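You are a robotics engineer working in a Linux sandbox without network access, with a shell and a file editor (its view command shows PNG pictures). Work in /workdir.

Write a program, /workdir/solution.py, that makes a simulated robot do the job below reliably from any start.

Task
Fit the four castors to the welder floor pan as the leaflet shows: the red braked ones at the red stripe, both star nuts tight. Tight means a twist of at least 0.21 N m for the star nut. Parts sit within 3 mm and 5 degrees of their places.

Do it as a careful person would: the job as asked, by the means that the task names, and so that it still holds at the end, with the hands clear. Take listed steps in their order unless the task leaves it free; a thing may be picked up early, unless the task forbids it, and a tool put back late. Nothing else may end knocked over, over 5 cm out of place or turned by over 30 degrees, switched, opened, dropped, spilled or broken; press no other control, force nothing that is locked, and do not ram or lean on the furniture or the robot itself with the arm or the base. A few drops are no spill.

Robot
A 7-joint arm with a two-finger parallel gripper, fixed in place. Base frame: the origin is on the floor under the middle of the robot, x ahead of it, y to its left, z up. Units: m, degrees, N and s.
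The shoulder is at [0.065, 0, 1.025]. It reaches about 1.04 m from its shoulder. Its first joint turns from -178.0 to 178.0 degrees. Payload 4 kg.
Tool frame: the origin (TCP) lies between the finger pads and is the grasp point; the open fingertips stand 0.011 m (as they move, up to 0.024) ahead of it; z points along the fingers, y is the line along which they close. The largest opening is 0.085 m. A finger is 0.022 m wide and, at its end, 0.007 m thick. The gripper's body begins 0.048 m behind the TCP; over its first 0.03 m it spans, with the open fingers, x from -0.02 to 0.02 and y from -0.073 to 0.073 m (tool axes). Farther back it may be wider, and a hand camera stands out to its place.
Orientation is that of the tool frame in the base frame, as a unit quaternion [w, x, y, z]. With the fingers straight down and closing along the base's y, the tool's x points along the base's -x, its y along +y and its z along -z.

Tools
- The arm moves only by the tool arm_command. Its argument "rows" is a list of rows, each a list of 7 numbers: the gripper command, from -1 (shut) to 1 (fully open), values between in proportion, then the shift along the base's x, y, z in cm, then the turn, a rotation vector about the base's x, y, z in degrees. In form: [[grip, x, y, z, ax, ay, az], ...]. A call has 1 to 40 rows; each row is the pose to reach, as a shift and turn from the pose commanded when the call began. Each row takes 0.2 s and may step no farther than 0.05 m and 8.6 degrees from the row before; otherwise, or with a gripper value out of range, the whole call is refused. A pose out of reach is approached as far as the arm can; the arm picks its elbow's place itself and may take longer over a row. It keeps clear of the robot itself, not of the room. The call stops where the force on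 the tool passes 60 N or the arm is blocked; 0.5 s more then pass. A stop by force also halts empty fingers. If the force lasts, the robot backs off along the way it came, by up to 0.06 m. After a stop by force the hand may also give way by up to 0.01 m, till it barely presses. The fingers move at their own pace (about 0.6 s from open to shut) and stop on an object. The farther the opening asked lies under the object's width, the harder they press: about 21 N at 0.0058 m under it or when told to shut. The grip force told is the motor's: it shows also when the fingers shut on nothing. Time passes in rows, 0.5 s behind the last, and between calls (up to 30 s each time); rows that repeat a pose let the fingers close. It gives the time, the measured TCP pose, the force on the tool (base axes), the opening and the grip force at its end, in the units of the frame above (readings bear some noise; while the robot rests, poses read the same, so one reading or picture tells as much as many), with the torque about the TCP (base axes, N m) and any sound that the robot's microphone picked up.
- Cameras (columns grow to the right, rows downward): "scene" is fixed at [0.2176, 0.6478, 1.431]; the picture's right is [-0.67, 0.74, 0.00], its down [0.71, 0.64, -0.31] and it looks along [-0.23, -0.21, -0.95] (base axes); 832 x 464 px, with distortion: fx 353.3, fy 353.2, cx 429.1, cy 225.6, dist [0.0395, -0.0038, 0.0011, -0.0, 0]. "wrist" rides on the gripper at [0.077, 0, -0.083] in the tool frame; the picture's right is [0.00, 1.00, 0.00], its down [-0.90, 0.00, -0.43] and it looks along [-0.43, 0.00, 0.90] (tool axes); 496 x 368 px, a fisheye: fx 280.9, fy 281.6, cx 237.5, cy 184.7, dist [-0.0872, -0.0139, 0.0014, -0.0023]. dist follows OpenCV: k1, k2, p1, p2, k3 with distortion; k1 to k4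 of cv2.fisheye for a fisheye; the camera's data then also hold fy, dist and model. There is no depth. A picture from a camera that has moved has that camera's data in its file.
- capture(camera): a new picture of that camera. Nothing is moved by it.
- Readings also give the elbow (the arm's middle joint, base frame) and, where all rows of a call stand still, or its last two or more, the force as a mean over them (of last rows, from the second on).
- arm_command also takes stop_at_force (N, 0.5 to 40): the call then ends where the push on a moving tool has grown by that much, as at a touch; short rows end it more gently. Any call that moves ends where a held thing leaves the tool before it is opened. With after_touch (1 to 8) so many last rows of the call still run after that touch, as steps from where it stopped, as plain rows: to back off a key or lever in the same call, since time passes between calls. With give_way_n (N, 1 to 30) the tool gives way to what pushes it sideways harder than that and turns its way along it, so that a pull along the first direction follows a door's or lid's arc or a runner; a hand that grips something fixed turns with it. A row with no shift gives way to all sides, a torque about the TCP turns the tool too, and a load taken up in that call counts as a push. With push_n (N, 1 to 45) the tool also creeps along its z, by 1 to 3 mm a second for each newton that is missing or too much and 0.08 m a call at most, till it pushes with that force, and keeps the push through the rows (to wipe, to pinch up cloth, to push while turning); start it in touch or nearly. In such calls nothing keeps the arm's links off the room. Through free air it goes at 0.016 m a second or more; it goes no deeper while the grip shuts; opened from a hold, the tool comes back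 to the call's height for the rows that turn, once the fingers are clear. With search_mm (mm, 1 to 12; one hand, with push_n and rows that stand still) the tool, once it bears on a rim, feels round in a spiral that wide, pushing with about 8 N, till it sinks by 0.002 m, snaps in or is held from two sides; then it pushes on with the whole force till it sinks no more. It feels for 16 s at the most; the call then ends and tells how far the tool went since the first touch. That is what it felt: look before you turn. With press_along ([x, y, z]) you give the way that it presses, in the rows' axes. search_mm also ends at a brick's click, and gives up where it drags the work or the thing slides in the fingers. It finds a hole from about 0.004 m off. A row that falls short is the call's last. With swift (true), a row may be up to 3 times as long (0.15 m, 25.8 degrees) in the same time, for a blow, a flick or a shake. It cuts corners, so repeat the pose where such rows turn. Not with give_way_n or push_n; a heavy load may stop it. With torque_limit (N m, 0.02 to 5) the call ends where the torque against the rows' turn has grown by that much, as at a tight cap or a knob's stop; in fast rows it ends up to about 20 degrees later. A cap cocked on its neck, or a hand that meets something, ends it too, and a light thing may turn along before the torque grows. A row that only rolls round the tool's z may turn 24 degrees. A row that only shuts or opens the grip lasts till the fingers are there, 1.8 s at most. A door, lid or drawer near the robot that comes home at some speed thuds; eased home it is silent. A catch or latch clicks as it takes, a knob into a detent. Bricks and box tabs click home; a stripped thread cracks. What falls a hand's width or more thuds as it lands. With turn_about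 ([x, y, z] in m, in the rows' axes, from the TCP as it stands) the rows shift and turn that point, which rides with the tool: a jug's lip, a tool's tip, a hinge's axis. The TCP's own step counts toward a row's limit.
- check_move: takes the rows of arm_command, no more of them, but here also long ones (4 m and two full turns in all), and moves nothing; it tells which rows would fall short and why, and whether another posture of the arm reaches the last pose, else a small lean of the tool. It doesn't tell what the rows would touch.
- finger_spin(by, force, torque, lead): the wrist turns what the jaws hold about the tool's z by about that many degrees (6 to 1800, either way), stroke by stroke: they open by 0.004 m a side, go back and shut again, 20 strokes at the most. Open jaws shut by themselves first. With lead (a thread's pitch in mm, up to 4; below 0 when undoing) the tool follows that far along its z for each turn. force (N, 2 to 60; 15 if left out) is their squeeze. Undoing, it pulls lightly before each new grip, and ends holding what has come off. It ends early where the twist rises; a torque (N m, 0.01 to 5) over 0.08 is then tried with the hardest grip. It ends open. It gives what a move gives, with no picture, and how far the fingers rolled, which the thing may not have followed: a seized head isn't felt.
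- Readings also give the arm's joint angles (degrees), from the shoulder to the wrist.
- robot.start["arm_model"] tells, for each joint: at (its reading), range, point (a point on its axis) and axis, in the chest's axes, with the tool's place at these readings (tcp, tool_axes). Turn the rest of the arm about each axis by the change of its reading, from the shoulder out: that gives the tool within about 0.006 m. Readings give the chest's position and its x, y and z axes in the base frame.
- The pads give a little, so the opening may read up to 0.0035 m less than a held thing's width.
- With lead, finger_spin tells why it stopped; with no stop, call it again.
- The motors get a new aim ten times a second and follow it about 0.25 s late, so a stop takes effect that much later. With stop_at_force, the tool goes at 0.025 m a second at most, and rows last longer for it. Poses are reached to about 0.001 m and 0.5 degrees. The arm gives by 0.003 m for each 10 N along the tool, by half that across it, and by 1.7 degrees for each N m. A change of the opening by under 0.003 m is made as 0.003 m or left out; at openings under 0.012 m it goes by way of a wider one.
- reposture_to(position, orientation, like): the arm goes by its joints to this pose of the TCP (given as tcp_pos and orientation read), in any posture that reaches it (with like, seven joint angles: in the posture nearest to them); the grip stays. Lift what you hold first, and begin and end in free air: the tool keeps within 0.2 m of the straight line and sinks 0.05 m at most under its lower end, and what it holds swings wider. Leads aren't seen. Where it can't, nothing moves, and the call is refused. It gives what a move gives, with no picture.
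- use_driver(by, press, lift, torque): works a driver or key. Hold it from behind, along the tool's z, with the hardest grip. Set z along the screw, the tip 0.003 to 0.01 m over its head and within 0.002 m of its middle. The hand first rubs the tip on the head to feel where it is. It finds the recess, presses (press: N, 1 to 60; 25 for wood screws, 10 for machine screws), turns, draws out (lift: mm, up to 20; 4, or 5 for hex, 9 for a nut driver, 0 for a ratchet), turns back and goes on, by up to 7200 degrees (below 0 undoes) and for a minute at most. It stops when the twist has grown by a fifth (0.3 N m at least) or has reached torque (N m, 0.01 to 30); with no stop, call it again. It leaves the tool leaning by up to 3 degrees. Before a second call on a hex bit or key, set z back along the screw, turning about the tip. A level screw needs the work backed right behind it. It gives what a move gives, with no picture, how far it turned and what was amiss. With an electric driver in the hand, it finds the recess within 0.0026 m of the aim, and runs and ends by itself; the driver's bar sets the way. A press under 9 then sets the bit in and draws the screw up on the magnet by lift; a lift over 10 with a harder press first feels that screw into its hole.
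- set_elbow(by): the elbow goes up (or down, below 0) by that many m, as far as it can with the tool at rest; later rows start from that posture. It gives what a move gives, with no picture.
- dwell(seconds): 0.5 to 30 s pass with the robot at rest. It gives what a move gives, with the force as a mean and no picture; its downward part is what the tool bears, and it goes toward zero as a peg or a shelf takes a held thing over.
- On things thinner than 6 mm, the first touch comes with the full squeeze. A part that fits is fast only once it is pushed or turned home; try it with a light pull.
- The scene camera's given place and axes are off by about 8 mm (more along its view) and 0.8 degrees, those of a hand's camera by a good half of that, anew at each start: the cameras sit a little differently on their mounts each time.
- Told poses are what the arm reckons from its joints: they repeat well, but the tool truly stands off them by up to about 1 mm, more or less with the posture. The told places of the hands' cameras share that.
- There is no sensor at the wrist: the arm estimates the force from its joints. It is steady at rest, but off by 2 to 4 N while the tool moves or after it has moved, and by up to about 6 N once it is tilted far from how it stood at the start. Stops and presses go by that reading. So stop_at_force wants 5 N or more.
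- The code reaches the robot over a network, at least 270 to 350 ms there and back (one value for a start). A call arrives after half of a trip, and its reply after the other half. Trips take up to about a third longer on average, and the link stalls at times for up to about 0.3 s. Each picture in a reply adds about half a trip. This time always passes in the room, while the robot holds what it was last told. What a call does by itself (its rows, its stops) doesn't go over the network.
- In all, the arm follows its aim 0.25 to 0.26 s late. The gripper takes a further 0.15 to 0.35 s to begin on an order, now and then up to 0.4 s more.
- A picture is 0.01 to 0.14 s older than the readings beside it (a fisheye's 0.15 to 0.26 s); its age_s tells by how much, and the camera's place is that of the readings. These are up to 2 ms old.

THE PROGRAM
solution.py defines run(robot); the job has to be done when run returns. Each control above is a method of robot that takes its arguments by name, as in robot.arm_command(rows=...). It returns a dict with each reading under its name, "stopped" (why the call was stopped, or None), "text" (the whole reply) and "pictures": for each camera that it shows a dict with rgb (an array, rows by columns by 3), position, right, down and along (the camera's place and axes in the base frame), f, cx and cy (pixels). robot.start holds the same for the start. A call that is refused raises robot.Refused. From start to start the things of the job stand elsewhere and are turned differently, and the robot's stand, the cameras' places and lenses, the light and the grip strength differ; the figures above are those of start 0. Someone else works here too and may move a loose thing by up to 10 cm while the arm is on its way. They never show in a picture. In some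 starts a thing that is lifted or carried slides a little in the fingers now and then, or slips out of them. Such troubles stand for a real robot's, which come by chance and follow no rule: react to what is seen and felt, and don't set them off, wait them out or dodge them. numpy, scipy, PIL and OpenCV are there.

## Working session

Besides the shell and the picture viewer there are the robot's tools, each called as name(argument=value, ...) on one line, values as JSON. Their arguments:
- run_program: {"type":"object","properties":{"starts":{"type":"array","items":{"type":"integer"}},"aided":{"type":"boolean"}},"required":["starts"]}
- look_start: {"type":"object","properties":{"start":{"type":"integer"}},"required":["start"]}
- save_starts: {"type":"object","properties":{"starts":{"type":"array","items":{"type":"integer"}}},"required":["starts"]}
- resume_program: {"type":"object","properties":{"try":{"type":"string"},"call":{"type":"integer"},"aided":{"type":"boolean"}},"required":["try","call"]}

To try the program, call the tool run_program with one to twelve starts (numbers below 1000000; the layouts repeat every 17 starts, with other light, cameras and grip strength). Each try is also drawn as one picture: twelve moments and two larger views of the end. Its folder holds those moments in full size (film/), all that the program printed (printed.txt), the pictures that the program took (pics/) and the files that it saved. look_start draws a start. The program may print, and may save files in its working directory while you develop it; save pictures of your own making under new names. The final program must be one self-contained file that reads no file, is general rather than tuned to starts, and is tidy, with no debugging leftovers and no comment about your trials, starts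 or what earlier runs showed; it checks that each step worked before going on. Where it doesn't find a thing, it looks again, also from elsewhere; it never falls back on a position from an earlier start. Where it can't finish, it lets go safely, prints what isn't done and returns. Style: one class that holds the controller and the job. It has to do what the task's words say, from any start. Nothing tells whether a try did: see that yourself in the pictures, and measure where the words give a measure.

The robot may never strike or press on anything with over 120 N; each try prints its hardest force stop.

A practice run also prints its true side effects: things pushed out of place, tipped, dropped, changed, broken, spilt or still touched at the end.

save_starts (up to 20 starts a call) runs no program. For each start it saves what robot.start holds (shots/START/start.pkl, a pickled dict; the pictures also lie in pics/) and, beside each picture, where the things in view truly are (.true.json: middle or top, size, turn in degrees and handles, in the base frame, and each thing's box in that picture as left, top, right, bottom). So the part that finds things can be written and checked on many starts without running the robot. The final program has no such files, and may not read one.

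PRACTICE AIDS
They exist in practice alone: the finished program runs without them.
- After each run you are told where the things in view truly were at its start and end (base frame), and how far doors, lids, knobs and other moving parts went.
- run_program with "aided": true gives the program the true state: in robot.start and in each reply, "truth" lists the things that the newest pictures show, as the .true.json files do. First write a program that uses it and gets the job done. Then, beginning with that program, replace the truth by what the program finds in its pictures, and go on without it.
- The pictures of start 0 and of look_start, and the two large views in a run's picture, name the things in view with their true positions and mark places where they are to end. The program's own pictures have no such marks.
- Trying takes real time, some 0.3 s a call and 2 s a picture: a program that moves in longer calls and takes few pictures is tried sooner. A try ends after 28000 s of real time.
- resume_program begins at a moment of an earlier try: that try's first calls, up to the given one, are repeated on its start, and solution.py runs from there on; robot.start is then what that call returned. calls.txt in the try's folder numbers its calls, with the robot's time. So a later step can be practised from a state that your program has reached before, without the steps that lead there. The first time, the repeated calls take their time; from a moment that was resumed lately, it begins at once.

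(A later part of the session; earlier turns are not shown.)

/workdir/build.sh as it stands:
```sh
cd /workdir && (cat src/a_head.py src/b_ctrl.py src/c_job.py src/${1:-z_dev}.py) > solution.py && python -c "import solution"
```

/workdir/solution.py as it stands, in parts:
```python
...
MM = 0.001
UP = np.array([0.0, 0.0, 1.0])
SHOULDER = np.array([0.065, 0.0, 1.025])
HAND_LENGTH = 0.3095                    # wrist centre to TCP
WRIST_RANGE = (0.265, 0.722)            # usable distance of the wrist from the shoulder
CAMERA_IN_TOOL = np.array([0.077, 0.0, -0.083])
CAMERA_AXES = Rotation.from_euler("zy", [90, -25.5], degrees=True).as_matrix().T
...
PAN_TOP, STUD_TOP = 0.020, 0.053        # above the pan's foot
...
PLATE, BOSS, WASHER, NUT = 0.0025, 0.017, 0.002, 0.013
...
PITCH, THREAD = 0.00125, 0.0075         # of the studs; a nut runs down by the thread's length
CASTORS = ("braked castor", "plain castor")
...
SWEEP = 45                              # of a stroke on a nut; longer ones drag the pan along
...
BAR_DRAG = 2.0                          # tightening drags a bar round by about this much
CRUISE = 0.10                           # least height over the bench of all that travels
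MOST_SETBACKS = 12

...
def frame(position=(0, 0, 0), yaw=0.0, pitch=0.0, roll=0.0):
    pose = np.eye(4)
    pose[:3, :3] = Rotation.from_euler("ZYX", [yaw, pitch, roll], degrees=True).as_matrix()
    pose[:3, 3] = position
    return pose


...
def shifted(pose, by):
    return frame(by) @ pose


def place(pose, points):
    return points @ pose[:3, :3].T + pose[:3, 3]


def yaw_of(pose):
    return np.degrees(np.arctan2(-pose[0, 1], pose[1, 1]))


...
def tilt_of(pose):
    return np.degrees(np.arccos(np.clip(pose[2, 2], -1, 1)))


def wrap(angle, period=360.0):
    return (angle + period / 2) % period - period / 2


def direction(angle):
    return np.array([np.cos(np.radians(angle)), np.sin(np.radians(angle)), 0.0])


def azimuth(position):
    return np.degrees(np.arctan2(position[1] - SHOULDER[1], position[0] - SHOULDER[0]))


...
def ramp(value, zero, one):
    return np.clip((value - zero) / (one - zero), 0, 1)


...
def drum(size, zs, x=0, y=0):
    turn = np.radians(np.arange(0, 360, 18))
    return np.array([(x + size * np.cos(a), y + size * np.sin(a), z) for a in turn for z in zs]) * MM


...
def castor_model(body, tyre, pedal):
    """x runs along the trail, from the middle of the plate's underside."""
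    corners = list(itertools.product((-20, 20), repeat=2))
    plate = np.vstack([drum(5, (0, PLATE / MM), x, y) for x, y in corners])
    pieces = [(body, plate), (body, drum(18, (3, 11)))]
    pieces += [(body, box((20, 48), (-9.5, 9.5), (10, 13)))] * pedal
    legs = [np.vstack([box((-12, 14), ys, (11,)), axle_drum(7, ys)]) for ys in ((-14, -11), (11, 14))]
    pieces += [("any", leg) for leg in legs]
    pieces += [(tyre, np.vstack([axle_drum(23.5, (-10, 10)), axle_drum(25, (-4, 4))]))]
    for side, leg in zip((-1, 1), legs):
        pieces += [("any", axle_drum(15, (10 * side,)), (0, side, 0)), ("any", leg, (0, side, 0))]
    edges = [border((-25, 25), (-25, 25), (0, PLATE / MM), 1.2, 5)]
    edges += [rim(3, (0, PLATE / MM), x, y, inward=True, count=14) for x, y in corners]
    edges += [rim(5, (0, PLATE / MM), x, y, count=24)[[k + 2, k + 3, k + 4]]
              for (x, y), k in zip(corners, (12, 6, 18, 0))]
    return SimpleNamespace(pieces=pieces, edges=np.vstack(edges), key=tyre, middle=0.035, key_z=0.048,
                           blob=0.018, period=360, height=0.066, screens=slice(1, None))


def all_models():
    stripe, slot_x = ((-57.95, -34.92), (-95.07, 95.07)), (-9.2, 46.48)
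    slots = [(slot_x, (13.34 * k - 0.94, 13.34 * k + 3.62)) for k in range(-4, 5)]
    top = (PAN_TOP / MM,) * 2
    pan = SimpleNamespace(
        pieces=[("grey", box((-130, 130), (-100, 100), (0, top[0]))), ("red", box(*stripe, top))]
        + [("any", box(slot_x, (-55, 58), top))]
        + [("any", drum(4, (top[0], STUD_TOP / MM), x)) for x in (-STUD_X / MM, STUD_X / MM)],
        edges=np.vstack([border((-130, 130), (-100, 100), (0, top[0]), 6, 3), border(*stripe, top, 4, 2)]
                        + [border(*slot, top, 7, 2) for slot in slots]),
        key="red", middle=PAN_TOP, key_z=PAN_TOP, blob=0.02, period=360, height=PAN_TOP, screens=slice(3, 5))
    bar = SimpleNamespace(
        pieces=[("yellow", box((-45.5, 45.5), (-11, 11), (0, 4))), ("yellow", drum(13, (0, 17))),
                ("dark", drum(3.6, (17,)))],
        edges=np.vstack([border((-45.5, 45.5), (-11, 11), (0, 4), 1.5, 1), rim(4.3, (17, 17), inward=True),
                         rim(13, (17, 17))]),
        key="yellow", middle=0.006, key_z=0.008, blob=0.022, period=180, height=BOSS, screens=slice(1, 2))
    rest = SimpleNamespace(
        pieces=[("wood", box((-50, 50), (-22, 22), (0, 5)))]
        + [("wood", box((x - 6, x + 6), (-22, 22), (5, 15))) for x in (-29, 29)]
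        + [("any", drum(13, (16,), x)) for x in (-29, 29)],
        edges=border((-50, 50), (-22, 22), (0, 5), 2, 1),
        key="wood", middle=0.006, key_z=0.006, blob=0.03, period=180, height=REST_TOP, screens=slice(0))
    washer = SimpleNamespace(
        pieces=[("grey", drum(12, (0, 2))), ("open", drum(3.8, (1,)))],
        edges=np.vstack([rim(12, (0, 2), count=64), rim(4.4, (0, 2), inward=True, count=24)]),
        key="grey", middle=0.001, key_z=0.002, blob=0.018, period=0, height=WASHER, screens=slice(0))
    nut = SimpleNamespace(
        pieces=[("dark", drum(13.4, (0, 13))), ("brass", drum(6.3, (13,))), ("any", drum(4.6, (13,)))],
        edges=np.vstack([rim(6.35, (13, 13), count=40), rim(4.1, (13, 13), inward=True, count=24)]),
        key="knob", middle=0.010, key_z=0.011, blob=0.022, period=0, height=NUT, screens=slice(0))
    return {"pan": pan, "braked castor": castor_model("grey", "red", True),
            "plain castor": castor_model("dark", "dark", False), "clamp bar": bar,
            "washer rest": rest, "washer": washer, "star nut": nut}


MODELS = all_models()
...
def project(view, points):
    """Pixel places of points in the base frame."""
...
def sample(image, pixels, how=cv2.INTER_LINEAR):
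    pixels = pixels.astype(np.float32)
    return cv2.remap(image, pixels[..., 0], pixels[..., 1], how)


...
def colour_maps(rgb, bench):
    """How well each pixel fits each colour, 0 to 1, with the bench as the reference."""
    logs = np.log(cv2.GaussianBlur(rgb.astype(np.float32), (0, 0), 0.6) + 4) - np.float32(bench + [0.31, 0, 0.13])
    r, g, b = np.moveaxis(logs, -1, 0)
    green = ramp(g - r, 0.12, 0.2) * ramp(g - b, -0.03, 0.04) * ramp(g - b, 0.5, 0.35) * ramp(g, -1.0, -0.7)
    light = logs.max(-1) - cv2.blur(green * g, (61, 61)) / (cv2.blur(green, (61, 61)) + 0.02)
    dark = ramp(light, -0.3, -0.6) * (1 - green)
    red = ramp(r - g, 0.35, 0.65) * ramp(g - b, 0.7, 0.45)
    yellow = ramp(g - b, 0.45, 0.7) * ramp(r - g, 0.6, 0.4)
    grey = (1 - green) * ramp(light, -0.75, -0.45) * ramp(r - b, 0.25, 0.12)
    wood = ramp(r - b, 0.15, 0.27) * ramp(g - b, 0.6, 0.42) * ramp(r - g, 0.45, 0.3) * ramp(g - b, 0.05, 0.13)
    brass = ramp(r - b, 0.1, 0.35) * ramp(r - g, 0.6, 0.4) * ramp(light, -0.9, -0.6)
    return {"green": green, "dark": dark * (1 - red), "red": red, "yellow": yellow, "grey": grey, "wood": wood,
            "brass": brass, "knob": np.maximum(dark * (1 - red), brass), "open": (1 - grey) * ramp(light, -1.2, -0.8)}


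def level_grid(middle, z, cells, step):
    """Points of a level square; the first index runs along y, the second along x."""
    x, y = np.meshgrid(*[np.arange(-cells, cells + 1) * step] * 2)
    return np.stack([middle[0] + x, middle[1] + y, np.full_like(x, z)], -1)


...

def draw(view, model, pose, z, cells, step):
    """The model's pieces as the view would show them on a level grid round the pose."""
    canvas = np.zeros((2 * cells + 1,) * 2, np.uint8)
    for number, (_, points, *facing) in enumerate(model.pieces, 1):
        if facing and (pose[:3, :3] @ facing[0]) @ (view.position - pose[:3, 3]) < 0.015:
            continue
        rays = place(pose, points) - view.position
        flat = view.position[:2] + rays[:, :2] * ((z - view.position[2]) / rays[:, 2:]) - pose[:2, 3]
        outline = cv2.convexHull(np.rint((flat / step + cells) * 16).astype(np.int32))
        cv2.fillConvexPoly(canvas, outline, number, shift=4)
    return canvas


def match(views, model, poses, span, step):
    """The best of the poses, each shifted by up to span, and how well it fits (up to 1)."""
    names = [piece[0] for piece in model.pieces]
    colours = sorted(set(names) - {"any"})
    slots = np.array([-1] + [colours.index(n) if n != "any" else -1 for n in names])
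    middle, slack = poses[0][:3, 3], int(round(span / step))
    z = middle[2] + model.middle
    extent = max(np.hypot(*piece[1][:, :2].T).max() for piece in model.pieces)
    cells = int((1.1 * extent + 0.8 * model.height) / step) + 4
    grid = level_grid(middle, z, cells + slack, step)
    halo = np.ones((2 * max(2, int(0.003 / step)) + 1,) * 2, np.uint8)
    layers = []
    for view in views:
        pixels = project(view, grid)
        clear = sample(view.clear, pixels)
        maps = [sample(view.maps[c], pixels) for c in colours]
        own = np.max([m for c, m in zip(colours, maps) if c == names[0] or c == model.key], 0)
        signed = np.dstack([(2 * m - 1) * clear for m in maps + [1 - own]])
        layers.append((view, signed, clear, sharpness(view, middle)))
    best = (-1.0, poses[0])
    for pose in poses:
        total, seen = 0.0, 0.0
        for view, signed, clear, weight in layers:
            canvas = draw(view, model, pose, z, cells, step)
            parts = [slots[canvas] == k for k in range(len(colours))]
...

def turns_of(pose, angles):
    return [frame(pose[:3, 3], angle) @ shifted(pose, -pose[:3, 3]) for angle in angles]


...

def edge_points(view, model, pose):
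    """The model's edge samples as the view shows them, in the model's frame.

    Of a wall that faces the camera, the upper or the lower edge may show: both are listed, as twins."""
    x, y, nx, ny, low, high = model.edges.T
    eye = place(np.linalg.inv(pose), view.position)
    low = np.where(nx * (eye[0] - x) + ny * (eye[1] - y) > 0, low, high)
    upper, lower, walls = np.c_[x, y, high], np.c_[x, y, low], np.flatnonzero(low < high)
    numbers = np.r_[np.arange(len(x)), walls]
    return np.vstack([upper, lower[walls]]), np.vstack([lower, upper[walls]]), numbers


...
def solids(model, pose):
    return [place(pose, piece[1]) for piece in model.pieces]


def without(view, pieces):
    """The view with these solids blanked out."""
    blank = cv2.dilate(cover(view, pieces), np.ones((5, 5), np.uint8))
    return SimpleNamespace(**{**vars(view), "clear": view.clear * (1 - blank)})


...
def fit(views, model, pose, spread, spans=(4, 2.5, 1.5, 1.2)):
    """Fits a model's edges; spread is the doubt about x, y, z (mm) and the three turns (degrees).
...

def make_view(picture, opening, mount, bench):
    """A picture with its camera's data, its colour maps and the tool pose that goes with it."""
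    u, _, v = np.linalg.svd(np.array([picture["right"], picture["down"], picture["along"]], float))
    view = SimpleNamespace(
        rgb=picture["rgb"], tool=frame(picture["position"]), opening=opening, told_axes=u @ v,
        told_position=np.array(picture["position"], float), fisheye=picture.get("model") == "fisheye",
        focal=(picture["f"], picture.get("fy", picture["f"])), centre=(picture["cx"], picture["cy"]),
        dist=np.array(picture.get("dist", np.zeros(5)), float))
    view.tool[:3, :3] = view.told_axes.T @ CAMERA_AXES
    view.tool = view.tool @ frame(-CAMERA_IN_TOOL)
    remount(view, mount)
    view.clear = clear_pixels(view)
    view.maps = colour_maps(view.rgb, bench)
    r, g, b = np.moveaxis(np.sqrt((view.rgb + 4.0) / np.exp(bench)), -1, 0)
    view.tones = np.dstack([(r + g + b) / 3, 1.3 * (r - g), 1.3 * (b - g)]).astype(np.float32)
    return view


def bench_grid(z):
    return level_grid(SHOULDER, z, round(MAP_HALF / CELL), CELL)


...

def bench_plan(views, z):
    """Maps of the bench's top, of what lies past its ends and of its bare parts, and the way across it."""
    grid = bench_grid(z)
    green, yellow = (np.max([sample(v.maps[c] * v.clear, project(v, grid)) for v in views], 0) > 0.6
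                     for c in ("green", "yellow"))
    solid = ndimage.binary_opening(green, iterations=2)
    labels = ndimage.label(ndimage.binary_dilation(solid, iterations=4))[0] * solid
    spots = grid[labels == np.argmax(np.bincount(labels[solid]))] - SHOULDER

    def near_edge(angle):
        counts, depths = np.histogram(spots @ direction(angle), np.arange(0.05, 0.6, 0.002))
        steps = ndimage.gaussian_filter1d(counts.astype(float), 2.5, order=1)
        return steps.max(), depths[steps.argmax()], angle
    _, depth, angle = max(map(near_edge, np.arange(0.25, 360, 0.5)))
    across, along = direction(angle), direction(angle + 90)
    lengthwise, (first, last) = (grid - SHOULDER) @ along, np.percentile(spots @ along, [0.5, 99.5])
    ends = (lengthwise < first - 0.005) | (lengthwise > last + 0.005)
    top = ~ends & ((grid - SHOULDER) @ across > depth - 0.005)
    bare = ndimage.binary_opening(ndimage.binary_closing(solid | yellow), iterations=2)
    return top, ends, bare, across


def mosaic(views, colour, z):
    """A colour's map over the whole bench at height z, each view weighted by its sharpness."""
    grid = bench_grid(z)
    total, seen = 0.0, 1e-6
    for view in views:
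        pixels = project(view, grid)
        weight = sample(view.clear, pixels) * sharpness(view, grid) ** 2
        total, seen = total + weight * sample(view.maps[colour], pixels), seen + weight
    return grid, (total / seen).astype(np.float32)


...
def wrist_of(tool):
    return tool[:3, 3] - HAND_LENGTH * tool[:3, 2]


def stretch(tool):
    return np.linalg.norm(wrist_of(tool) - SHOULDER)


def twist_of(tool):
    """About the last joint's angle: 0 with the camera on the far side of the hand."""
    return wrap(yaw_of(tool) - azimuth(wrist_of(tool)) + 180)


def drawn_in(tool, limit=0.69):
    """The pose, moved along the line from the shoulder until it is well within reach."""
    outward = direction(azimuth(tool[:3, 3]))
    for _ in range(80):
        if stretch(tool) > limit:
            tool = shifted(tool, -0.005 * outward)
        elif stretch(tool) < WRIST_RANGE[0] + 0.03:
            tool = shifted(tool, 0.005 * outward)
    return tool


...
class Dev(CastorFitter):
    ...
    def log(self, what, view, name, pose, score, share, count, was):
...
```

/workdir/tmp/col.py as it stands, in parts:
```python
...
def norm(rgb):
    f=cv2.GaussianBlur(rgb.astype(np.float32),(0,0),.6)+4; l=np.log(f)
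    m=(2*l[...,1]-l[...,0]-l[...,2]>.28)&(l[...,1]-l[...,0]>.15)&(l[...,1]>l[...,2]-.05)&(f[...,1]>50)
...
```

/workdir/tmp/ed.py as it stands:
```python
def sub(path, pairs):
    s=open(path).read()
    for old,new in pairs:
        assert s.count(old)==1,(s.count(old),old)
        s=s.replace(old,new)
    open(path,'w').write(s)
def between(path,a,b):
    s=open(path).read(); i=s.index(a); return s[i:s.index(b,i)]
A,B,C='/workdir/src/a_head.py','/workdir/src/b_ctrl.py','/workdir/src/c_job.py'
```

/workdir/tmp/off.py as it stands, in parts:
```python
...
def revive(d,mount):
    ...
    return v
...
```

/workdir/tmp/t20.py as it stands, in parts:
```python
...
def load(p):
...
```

```bash
cd /workdir/tmp && kill -- -$(cat /tmp/bash_jobs.1000/fb6ead638c75/pid) 2>/dev/null; python - <<'E'
from ed import *
sub(A,[
('''CRUISE = 0.10                           # least height over the bench of all that travels
''','''RUN_DOWN = int(360 * THREAD / PITCH / SWEEP) - 2        # strokes before which a nut cannot be tight
MOST_STROKES = RUN_DOWN + 40
CRUISE = 0.10                           # height over the bench that clears all the parts
''') if False else ('''CRUISE = 0.10                           # least height over the bench of all that travels
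''','''RUN_DOWN, MOST_STROKES = 46, 86         # strokes on a nut before it can be tight, and in all
CRUISE = 0.10                           # a height over the bench that clears all the parts
'''),
# models
('''    return SimpleNamespace(pieces=pieces, edges=np.vstack(edges), key=tyre, middle=0.035, key_z=0.048,
                           blob=0.018, period=360, height=0.066, screens=slice(1, None))
''','''    return SimpleNamespace(pieces=pieces, edges=np.vstack(edges), key=tyre, heart=(0.014, 0, 0.041), key_z=0.048,
                           blob=0.018, period=360, height=0.066, screens=slice(1, None),
                           rests=[(0, 0), (69, 0), (-108, 0), (0, 98), (0, -98)])
'''),
('key="red", middle=PAN_TOP,','key="red", heart=(0, 0, PAN_TOP),'),
('''        key="yellow", middle=0.006, key_z=0.008, blob=0.022, period=180, height=BOSS, screens=slice(1, 2))''',
 '''        key="yellow", heart=(0, 0, 0.0085), key_z=0.008, blob=0.022, period=180, height=BOSS, screens=slice(1, 2),
        rests=[(0, 0), (0, 85), (162, 0)])'''),
('key="wood", middle=0.006,','key="wood", heart=(0, 0, 0.006),'),
('''[("grey", drum(12, (0, 2))), ("open"''','''[("steel", drum(12, (0, 2))), ("open"'''),
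('''key="grey", middle=0.001, key_z=0.002, blob=0.018, period=0, height=WASHER, screens=slice(0))''',
 '''key="steel", heart=(0, 0, 0.001), key_z=0.002, blob=0.018, period=0, height=WASHER, screens=slice(0),
        rests=[(0, 0)])'''),
('''("brass", drum(6.3, (13,))), ("any", drum(4.6, (13,)))],''','''("brass", drum(6.3, (13,)), UP), ("any", drum(4.6, (13,)), UP)],'''),
('''key="knob", middle=0.010, key_z=0.011, blob=0.022, period=0, height=NUT, screens=slice(0))''',
 '''key="knob", heart=(0, 0, 0.0065), key_z=0.011, blob=0.022, period=0, height=NUT, screens=slice(0),
        rests=[(0, 0), (0, 90)])'''),
('''def all_models():
''','''def all_models():
    """Each model has coloured convex pieces in the order of drawing, edge samples, a key colour (in a blob of
    a certain size, at key_z), a heart, the period of its turn, the pieces that may screen its edges, and the
    pitch and roll of the ways in which it may come to rest."""
'''),
# colours
('''    return {"green": green, "dark": dark * (1 - red), "red": red, "yellow": yellow, "grey": grey, "wood": wood,
            "brass": brass, "knob": np.maximum(dark * (1 - red), brass), "open": (1 - grey) * ramp(light, -1.2, -0.8)}
''','''    ground = cv2.resize(cv2.medianBlur(cv2.resize(rgb, None, fx=0.25, fy=0.25, interpolation=cv2.INTER_AREA), 27), g.shape[::-1])
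    steel = grey * ramp(np.abs(np.log((cv2.blur(rgb, (2, 2)) + 4.0) / (ground + 4.0))).max(-1).astype(np.float32), 0.08, 0.2)
    return {"green": green, "solid": 1 - green, "dark": dark * (1 - red), "red": red, "yellow": yellow, "grey": grey,
            "wood": wood, "brass": brass, "knob": np.maximum(dark * (1 - red), brass), "steel": steel,
            "open": (1 - steel) * ramp(light, -1.2, -0.8)}
'''),
('''def draw(view, model, pose, z, cells, step):
    """The model's pieces as the view would show them on a level grid round the pose."""''','''def draw(view, model, pose, middle, cells, step):
    """The model's pieces as the view would show them on a level grid round the middle."""'''),
('''((z - view.position[2]) / rays[:, 2:]) - pose[:2, 3]''','''((middle[2] - view.position[2]) / rays[:, 2:]) - middle[:2]'''),
('''    middle, slack = poses[0][:3, 3], int(round(span / step))
    z = middle[2] + model.middle
''','''    middle, slack = np.mean([heart_of(model, pose) for pose in poses], 0), int(round(span / step))
'''),
('''    grid = level_grid(middle, z, cells + slack, step)''','''    grid = level_grid(middle, middle[2], cells + slack, step)'''),
('''if c == names[0] or c == model.key], 0)''','''if c in (names[0], model.key) and c != "solid"], 0)'''),
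('draw(view, model, pose, z, cells, step)\n            parts','draw(view, model, pose, middle, cells, step)\n            parts'),
('''def turns_of(pose, angles):''','''def heart_of(model, pose):
    return place(pose, np.array(model.heart))


def foot_of(model, pose):
    return np.vstack(solids(model, pose))[:, 2].min()


def turns_of(pose, angles):'''),
('''def edge_points(view, model, pose):''','''def identify(views, model, spot, floors):
    """Matches a part that may lie anyhow near a spot: first its ways to rest, then any height and tilt."""
    pieces = [("solid" if colour == "grey" else colour, *rest) for colour, *rest in model.pieces]
    model = SimpleNamespace(**{**vars(model), "pieces": pieces})
    tries = []
    for floor, (pitch, roll) in itertools.product(floors, model.rests):
        pose = frame(spot, 0, pitch, roll) @ frame(np.negative(model.heart))
        pose = shifted(pose, (floor - foot_of(model, pose)) * UP)
        yaws = range(0, 360, 15) if model.period or roll else [0]
        poses = [frame(spot, yaw) @ shifted(pose, -spot) for yaw in yaws]
        tries.append(match(views, model, poses, 0.03, model.blob / 10))
    score, pose = max(tries, key=lambda entry: entry[0])
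    for size in (1, 1, 1, 1, 0.5, 0.5, 0.5, 0.25, 0.25, 0.25):
        heart = heart_of(model, pose)
        steps = np.vstack([np.zeros(4), np.eye(4), -np.eye(4)]) * size * (0.004, 8, 8, 8)
        poses = [frame(heart + rise * UP, *turn) @ shifted(pose, -heart) for rise, *turn in steps]
        score, pose = match(views, model, poses, 0.004, model.blob / 25)
    return score, pose


def edge_points(view, model, pose):'''),
('''def make_view(picture''','''def fit_level(view, model, pose, doubt, turn):
    """Fits a part that lies level at a known height; doubt is in mm, turn in degrees."""
    tries = []
    for start in turns_of(pose, (0, -6, 6, -12, 12) if model.period else (0,)):
        tries.append(fit([view], model, start, (doubt, doubt, 0.02, 0.02, 0.02, turn if model.period else 0.02), (2.5, 1.5, 1.2)))
        if tries[-1][1] > 0.65:
            break
    return max(tries, key=lambda entry: entry[2] * (1.2 if entry is tries[0] else 1))


def make_view(picture'''),
])
old=between(A,'def bench_plan(views, z):','def mosaic(')
sub(A,[(old,'''def bench_colours(views, z):
    """Maps of where some view shows the green bench, its yellow line, and anything at all."""
    pixels = [project(view, bench_grid(z)) for view in views]
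    green, yellow = (np.max([sample(v.maps[c] * v.clear, p) for v, p in zip(views, pixels)], 0) > 0.6 for c in ("green", "yellow"))
    return ndimage.binary_opening(green, iterations=2), yellow, np.max([sample(v.clear, p) for v, p in zip(views, pixels)], 0) > 0.9


def bench_plan(green, z):
    """Maps of the bench's top and of what lies past its ends, and the way across it."""
    grid = bench_grid(z)
    labels = ndimage.label(ndimage.binary_dilation(green, iterations=4))[0] * green
    spots = grid[labels == np.argmax(np.bincount(labels[green]))] - SHOULDER

    def near_edge(angle):
        counts, depths = np.histogram(spots @ direction(angle), np.arange(0.05, 0.6, 0.002))
        steps = ndimage.gaussian_filter1d(counts.astype(float), 2.5, order=1)
        return steps.max(), depths[steps.argmax()], angle
    _, depth, angle = max(map(near_edge, np.arange(0.25, 360, 0.5)))
    across, along = direction(angle), direction(angle + 90)
    lengthwise, (first, last) = (grid - SHOULDER) @ along, np.percentile(spots @ along, [0.5, 99.5])
    ends = (lengthwise < first - 0.005) | (lengthwise > last + 0.005)
    return SimpleNamespace(top=~ends & ((grid - SHOULDER) @ across > depth - 0.005), ends=ends, across=across)


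''')])
sub(A,[('''WRIST_RANGE = (0.265, 0.722)            # usable distance of the wrist from the shoulder
''','''UPPER_ARM, FOREARM = 0.421, 0.314
WRIST_RANGE = (0.265, 0.722)            # usable distance of the wrist from the shoulder
LEAST_BEND = 10                         # of the wrist, which may flip over when it is straight
''')]) if 'UPPER_ARM' not in open(A).read() else None
sub(B,[
('''def twist_of(tool):''','''def bend_of(tool):
    """How far the hand is bent down from the line of the forearm, with the elbow up."""
    reach = stretch(tool)
    droop = np.arccos(np.clip((reach ** 2 + FOREARM ** 2 - UPPER_ARM ** 2) / (2 * reach * FOREARM), -1, 1))
    slope = np.arcsin((wrist_of(tool) - SHOULDER)[2] / reach) - droop
    return np.degrees(np.arcsin(tool[:3, 2] @ (np.sin(slope) * direction(azimuth(wrist_of(tool))) - np.cos(slope) * UP)))


def twist_of(tool):'''),
('''        elif stretch(tool) < WRIST_RANGE[0] + 0.03:
            tool = shifted(tool, 0.005 * outward)
''','''        elif stretch(tool) < WRIST_RANGE[0] + 0.03 or bend_of(tool) < LEAST_BEND:
            tool = shifted(tool, 0.005 * outward)
'''),
])
E
grep -n "middle\b" ../src/c_job.py | cut -c1-140; cat > t25.py <<'E'
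from off import *
import solution as S
def dload(r,n):
    d=pickle.load(open(f'/workdir/runs/017_start{r}/drop{n:02d}.pkl','rb'))
    d['views']=[revive(w,d['mount']) for w in d['views']]
    return d
if __name__=='__main__':
  import glob
  for f in sorted(glob.glob('/workdir/runs/017_start*/drop*.pkl')):
    r,n=int(f.split('start')[1][:2]),int(f[-6:-4]); d=dload(r,n); name=d['name']; m=MODELS[name]; x=d['x']
    if sys.argv[1:] and name[0] not in sys.argv[1]: continue
    known=[s for p in d['fitted'] for s in solids(MODELS[p.name],d['pan']@p.seat)]+[s for p in d['loose'] for s in solids(MODELS[p.name],p.pose)]
    known+=solids(MODELS['pan'],d['pan'])[1:2]*(m.key=='red')
    c=np.array(x['centre'])
    if name in CASTORS:
        w=min((t for t in d['truth'] if t['name']==name+' wheel'),key=lambda t:np.linalg.norm(t['centre']-c)); c=np.array(w['centre'])
    t0=time.time(); views=[without(v,known) for v in d['views'][1:]]
    sc,pose=identify(views,m,c+[.012,-.009,0],[d['bench'],d['bench']+PAN_TOP])
    ax=f"axle err {np.degrees(np.arccos(min(1,abs(pose[:3,1]@w['axis'])))):.0f}" if name in CASTORS else f"yaw err {wrap(yaw_of(pose)-x['yaw']-90,180):.0f}"*(name=='clamp bar')
    print(r,n,name[:6],f"sc {sc:.2f} tilt {tilt_of(pose):.0f}/{x['tilt']} err",((heart_of(m,pose)-c)/MM).round(1),ax,f"{time.time()-t0:.0f}s",flush=True)
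E
cd .. && sh build.sh && cd tmp && python t25.py
```

```text
6:        middle = grid[(green > 0.6) & (np.linalg.norm(grid[..., :2] - SHOULDER[:2], axis=-1) < 0.75)].mean(0)
9:                views = [self.look_from(aimed(middle + aside * direction(azimuth(middle) + 90), 0.38, 0, 25)),
18:        middle = self.pan[:3, 3]
19:        views = [self.look_from(aimed(middle, distance, twist, lean)) for distance, twist, lean in (
27:        middle = self.pan[:3, 3]
28:        outward, left = direction(azimuth(middle)), direction(azimuth(middle) + 90)
29:        return [self.look_from(aimed(middle + a * outward + spread * b * left, 0.33, 0, 25))
98:            seeing = best_views(views, guess[:3, 3] + model.middle * UP, 3)
244:        """Goes to above the target at cruising height; long turns are made in the middle of the reach."""
30 1 braked sc 0.91 tilt 4/0 err [ 0.1 -1.4 -1.8] axle err 5 45s
30 2 plain  sc 0.75 tilt 2/3 err [ 1.2 -0.  -1.8] axle err 0 34s
30 3 braked sc 0.92 tilt 15/12 err [ 0.5  0.  -2.8] axle err 3 50s
30 4 plain  sc 0.54 tilt 73/69 err [-0.2  0.4 -3.9] axle err 4 35s
31 1 clamp  sc 0.88 tilt 2/0 err [-1.2 -0.2  0.1] yaw err -0 21s
31 2 washer sc 0.69 tilt 24/0 err [ 37.6 -28.1  -1.4]  4s
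31 3 star n sc 0.94 tilt 80/8 err [-15.3 -53.  -25. ]  7s
31 4 clamp  sc 0.89 tilt 2/4 err [-1.2 -0.2 -0.9] yaw err -1 21s
31 5 washer sc 0.69 tilt 4/0 err [ 38.3 -28.8   0.6]  4s
31 6 star n sc 0.61 tilt 10/0 err [ 0.6 -0.2  1.1]  7s
31 7 clamp  sc 0.86 tilt 2/0 err [-1.2 -0.2  0.1] yaw err 1 21s
31 8 star n sc 0.59 tilt 17/180 err [1.4 0.7 0.1]  7s
31 9 clamp  sc 0.88 tilt 2/0 err [-1.2 -0.2  0.1] yaw err 1 20s
32 1 braked sc 0.46 tilt 112/108 err [ -9.6 -11.9  27.2] axle err 21 43s
32 2 plain  sc 0.58 tilt 70/69 err [-0.6  0.  -2. ] axle err 0 32s
32 3 braked sc 0.91 tilt 65/7 err [-0.2 -0.7 -1.1] axle err 0 45s
32 4 plain  sc 0.30 tilt 6/98 err [ 20.3 -15.1  11. ] axle err 76 35s
33 1 clamp  sc 0.86 tilt 2/0 err [0.1 0.7 0.3] yaw err -1 21s
33 2 washer sc 0.37 tilt 6/0 err [-0.2  0.   0.8]  3s
33 3 star n sc 0.60 tilt 16/0 err [0.6 2.  0.3]  7s
33 4 clamp  sc 0.81 tilt 20/18 err [-0.3 -1.1  0.3] yaw err 1 19s
33 5 star n sc 0.74 tilt 0/0 err [-0.3 -0.2  1.3]  6s
33 6 clamp  sc 0.86 tilt 0/0 err [-0.3  0.7  0.3] yaw err 0 20s
33 7 star n sc 0.56 tilt 105/90 err [ 7.6 -0.2  4.2]  8s
33 8 clamp  sc 0.84 tilt 0/0 err [-0.3  1.1  0.3] yaw err 0 20s
```

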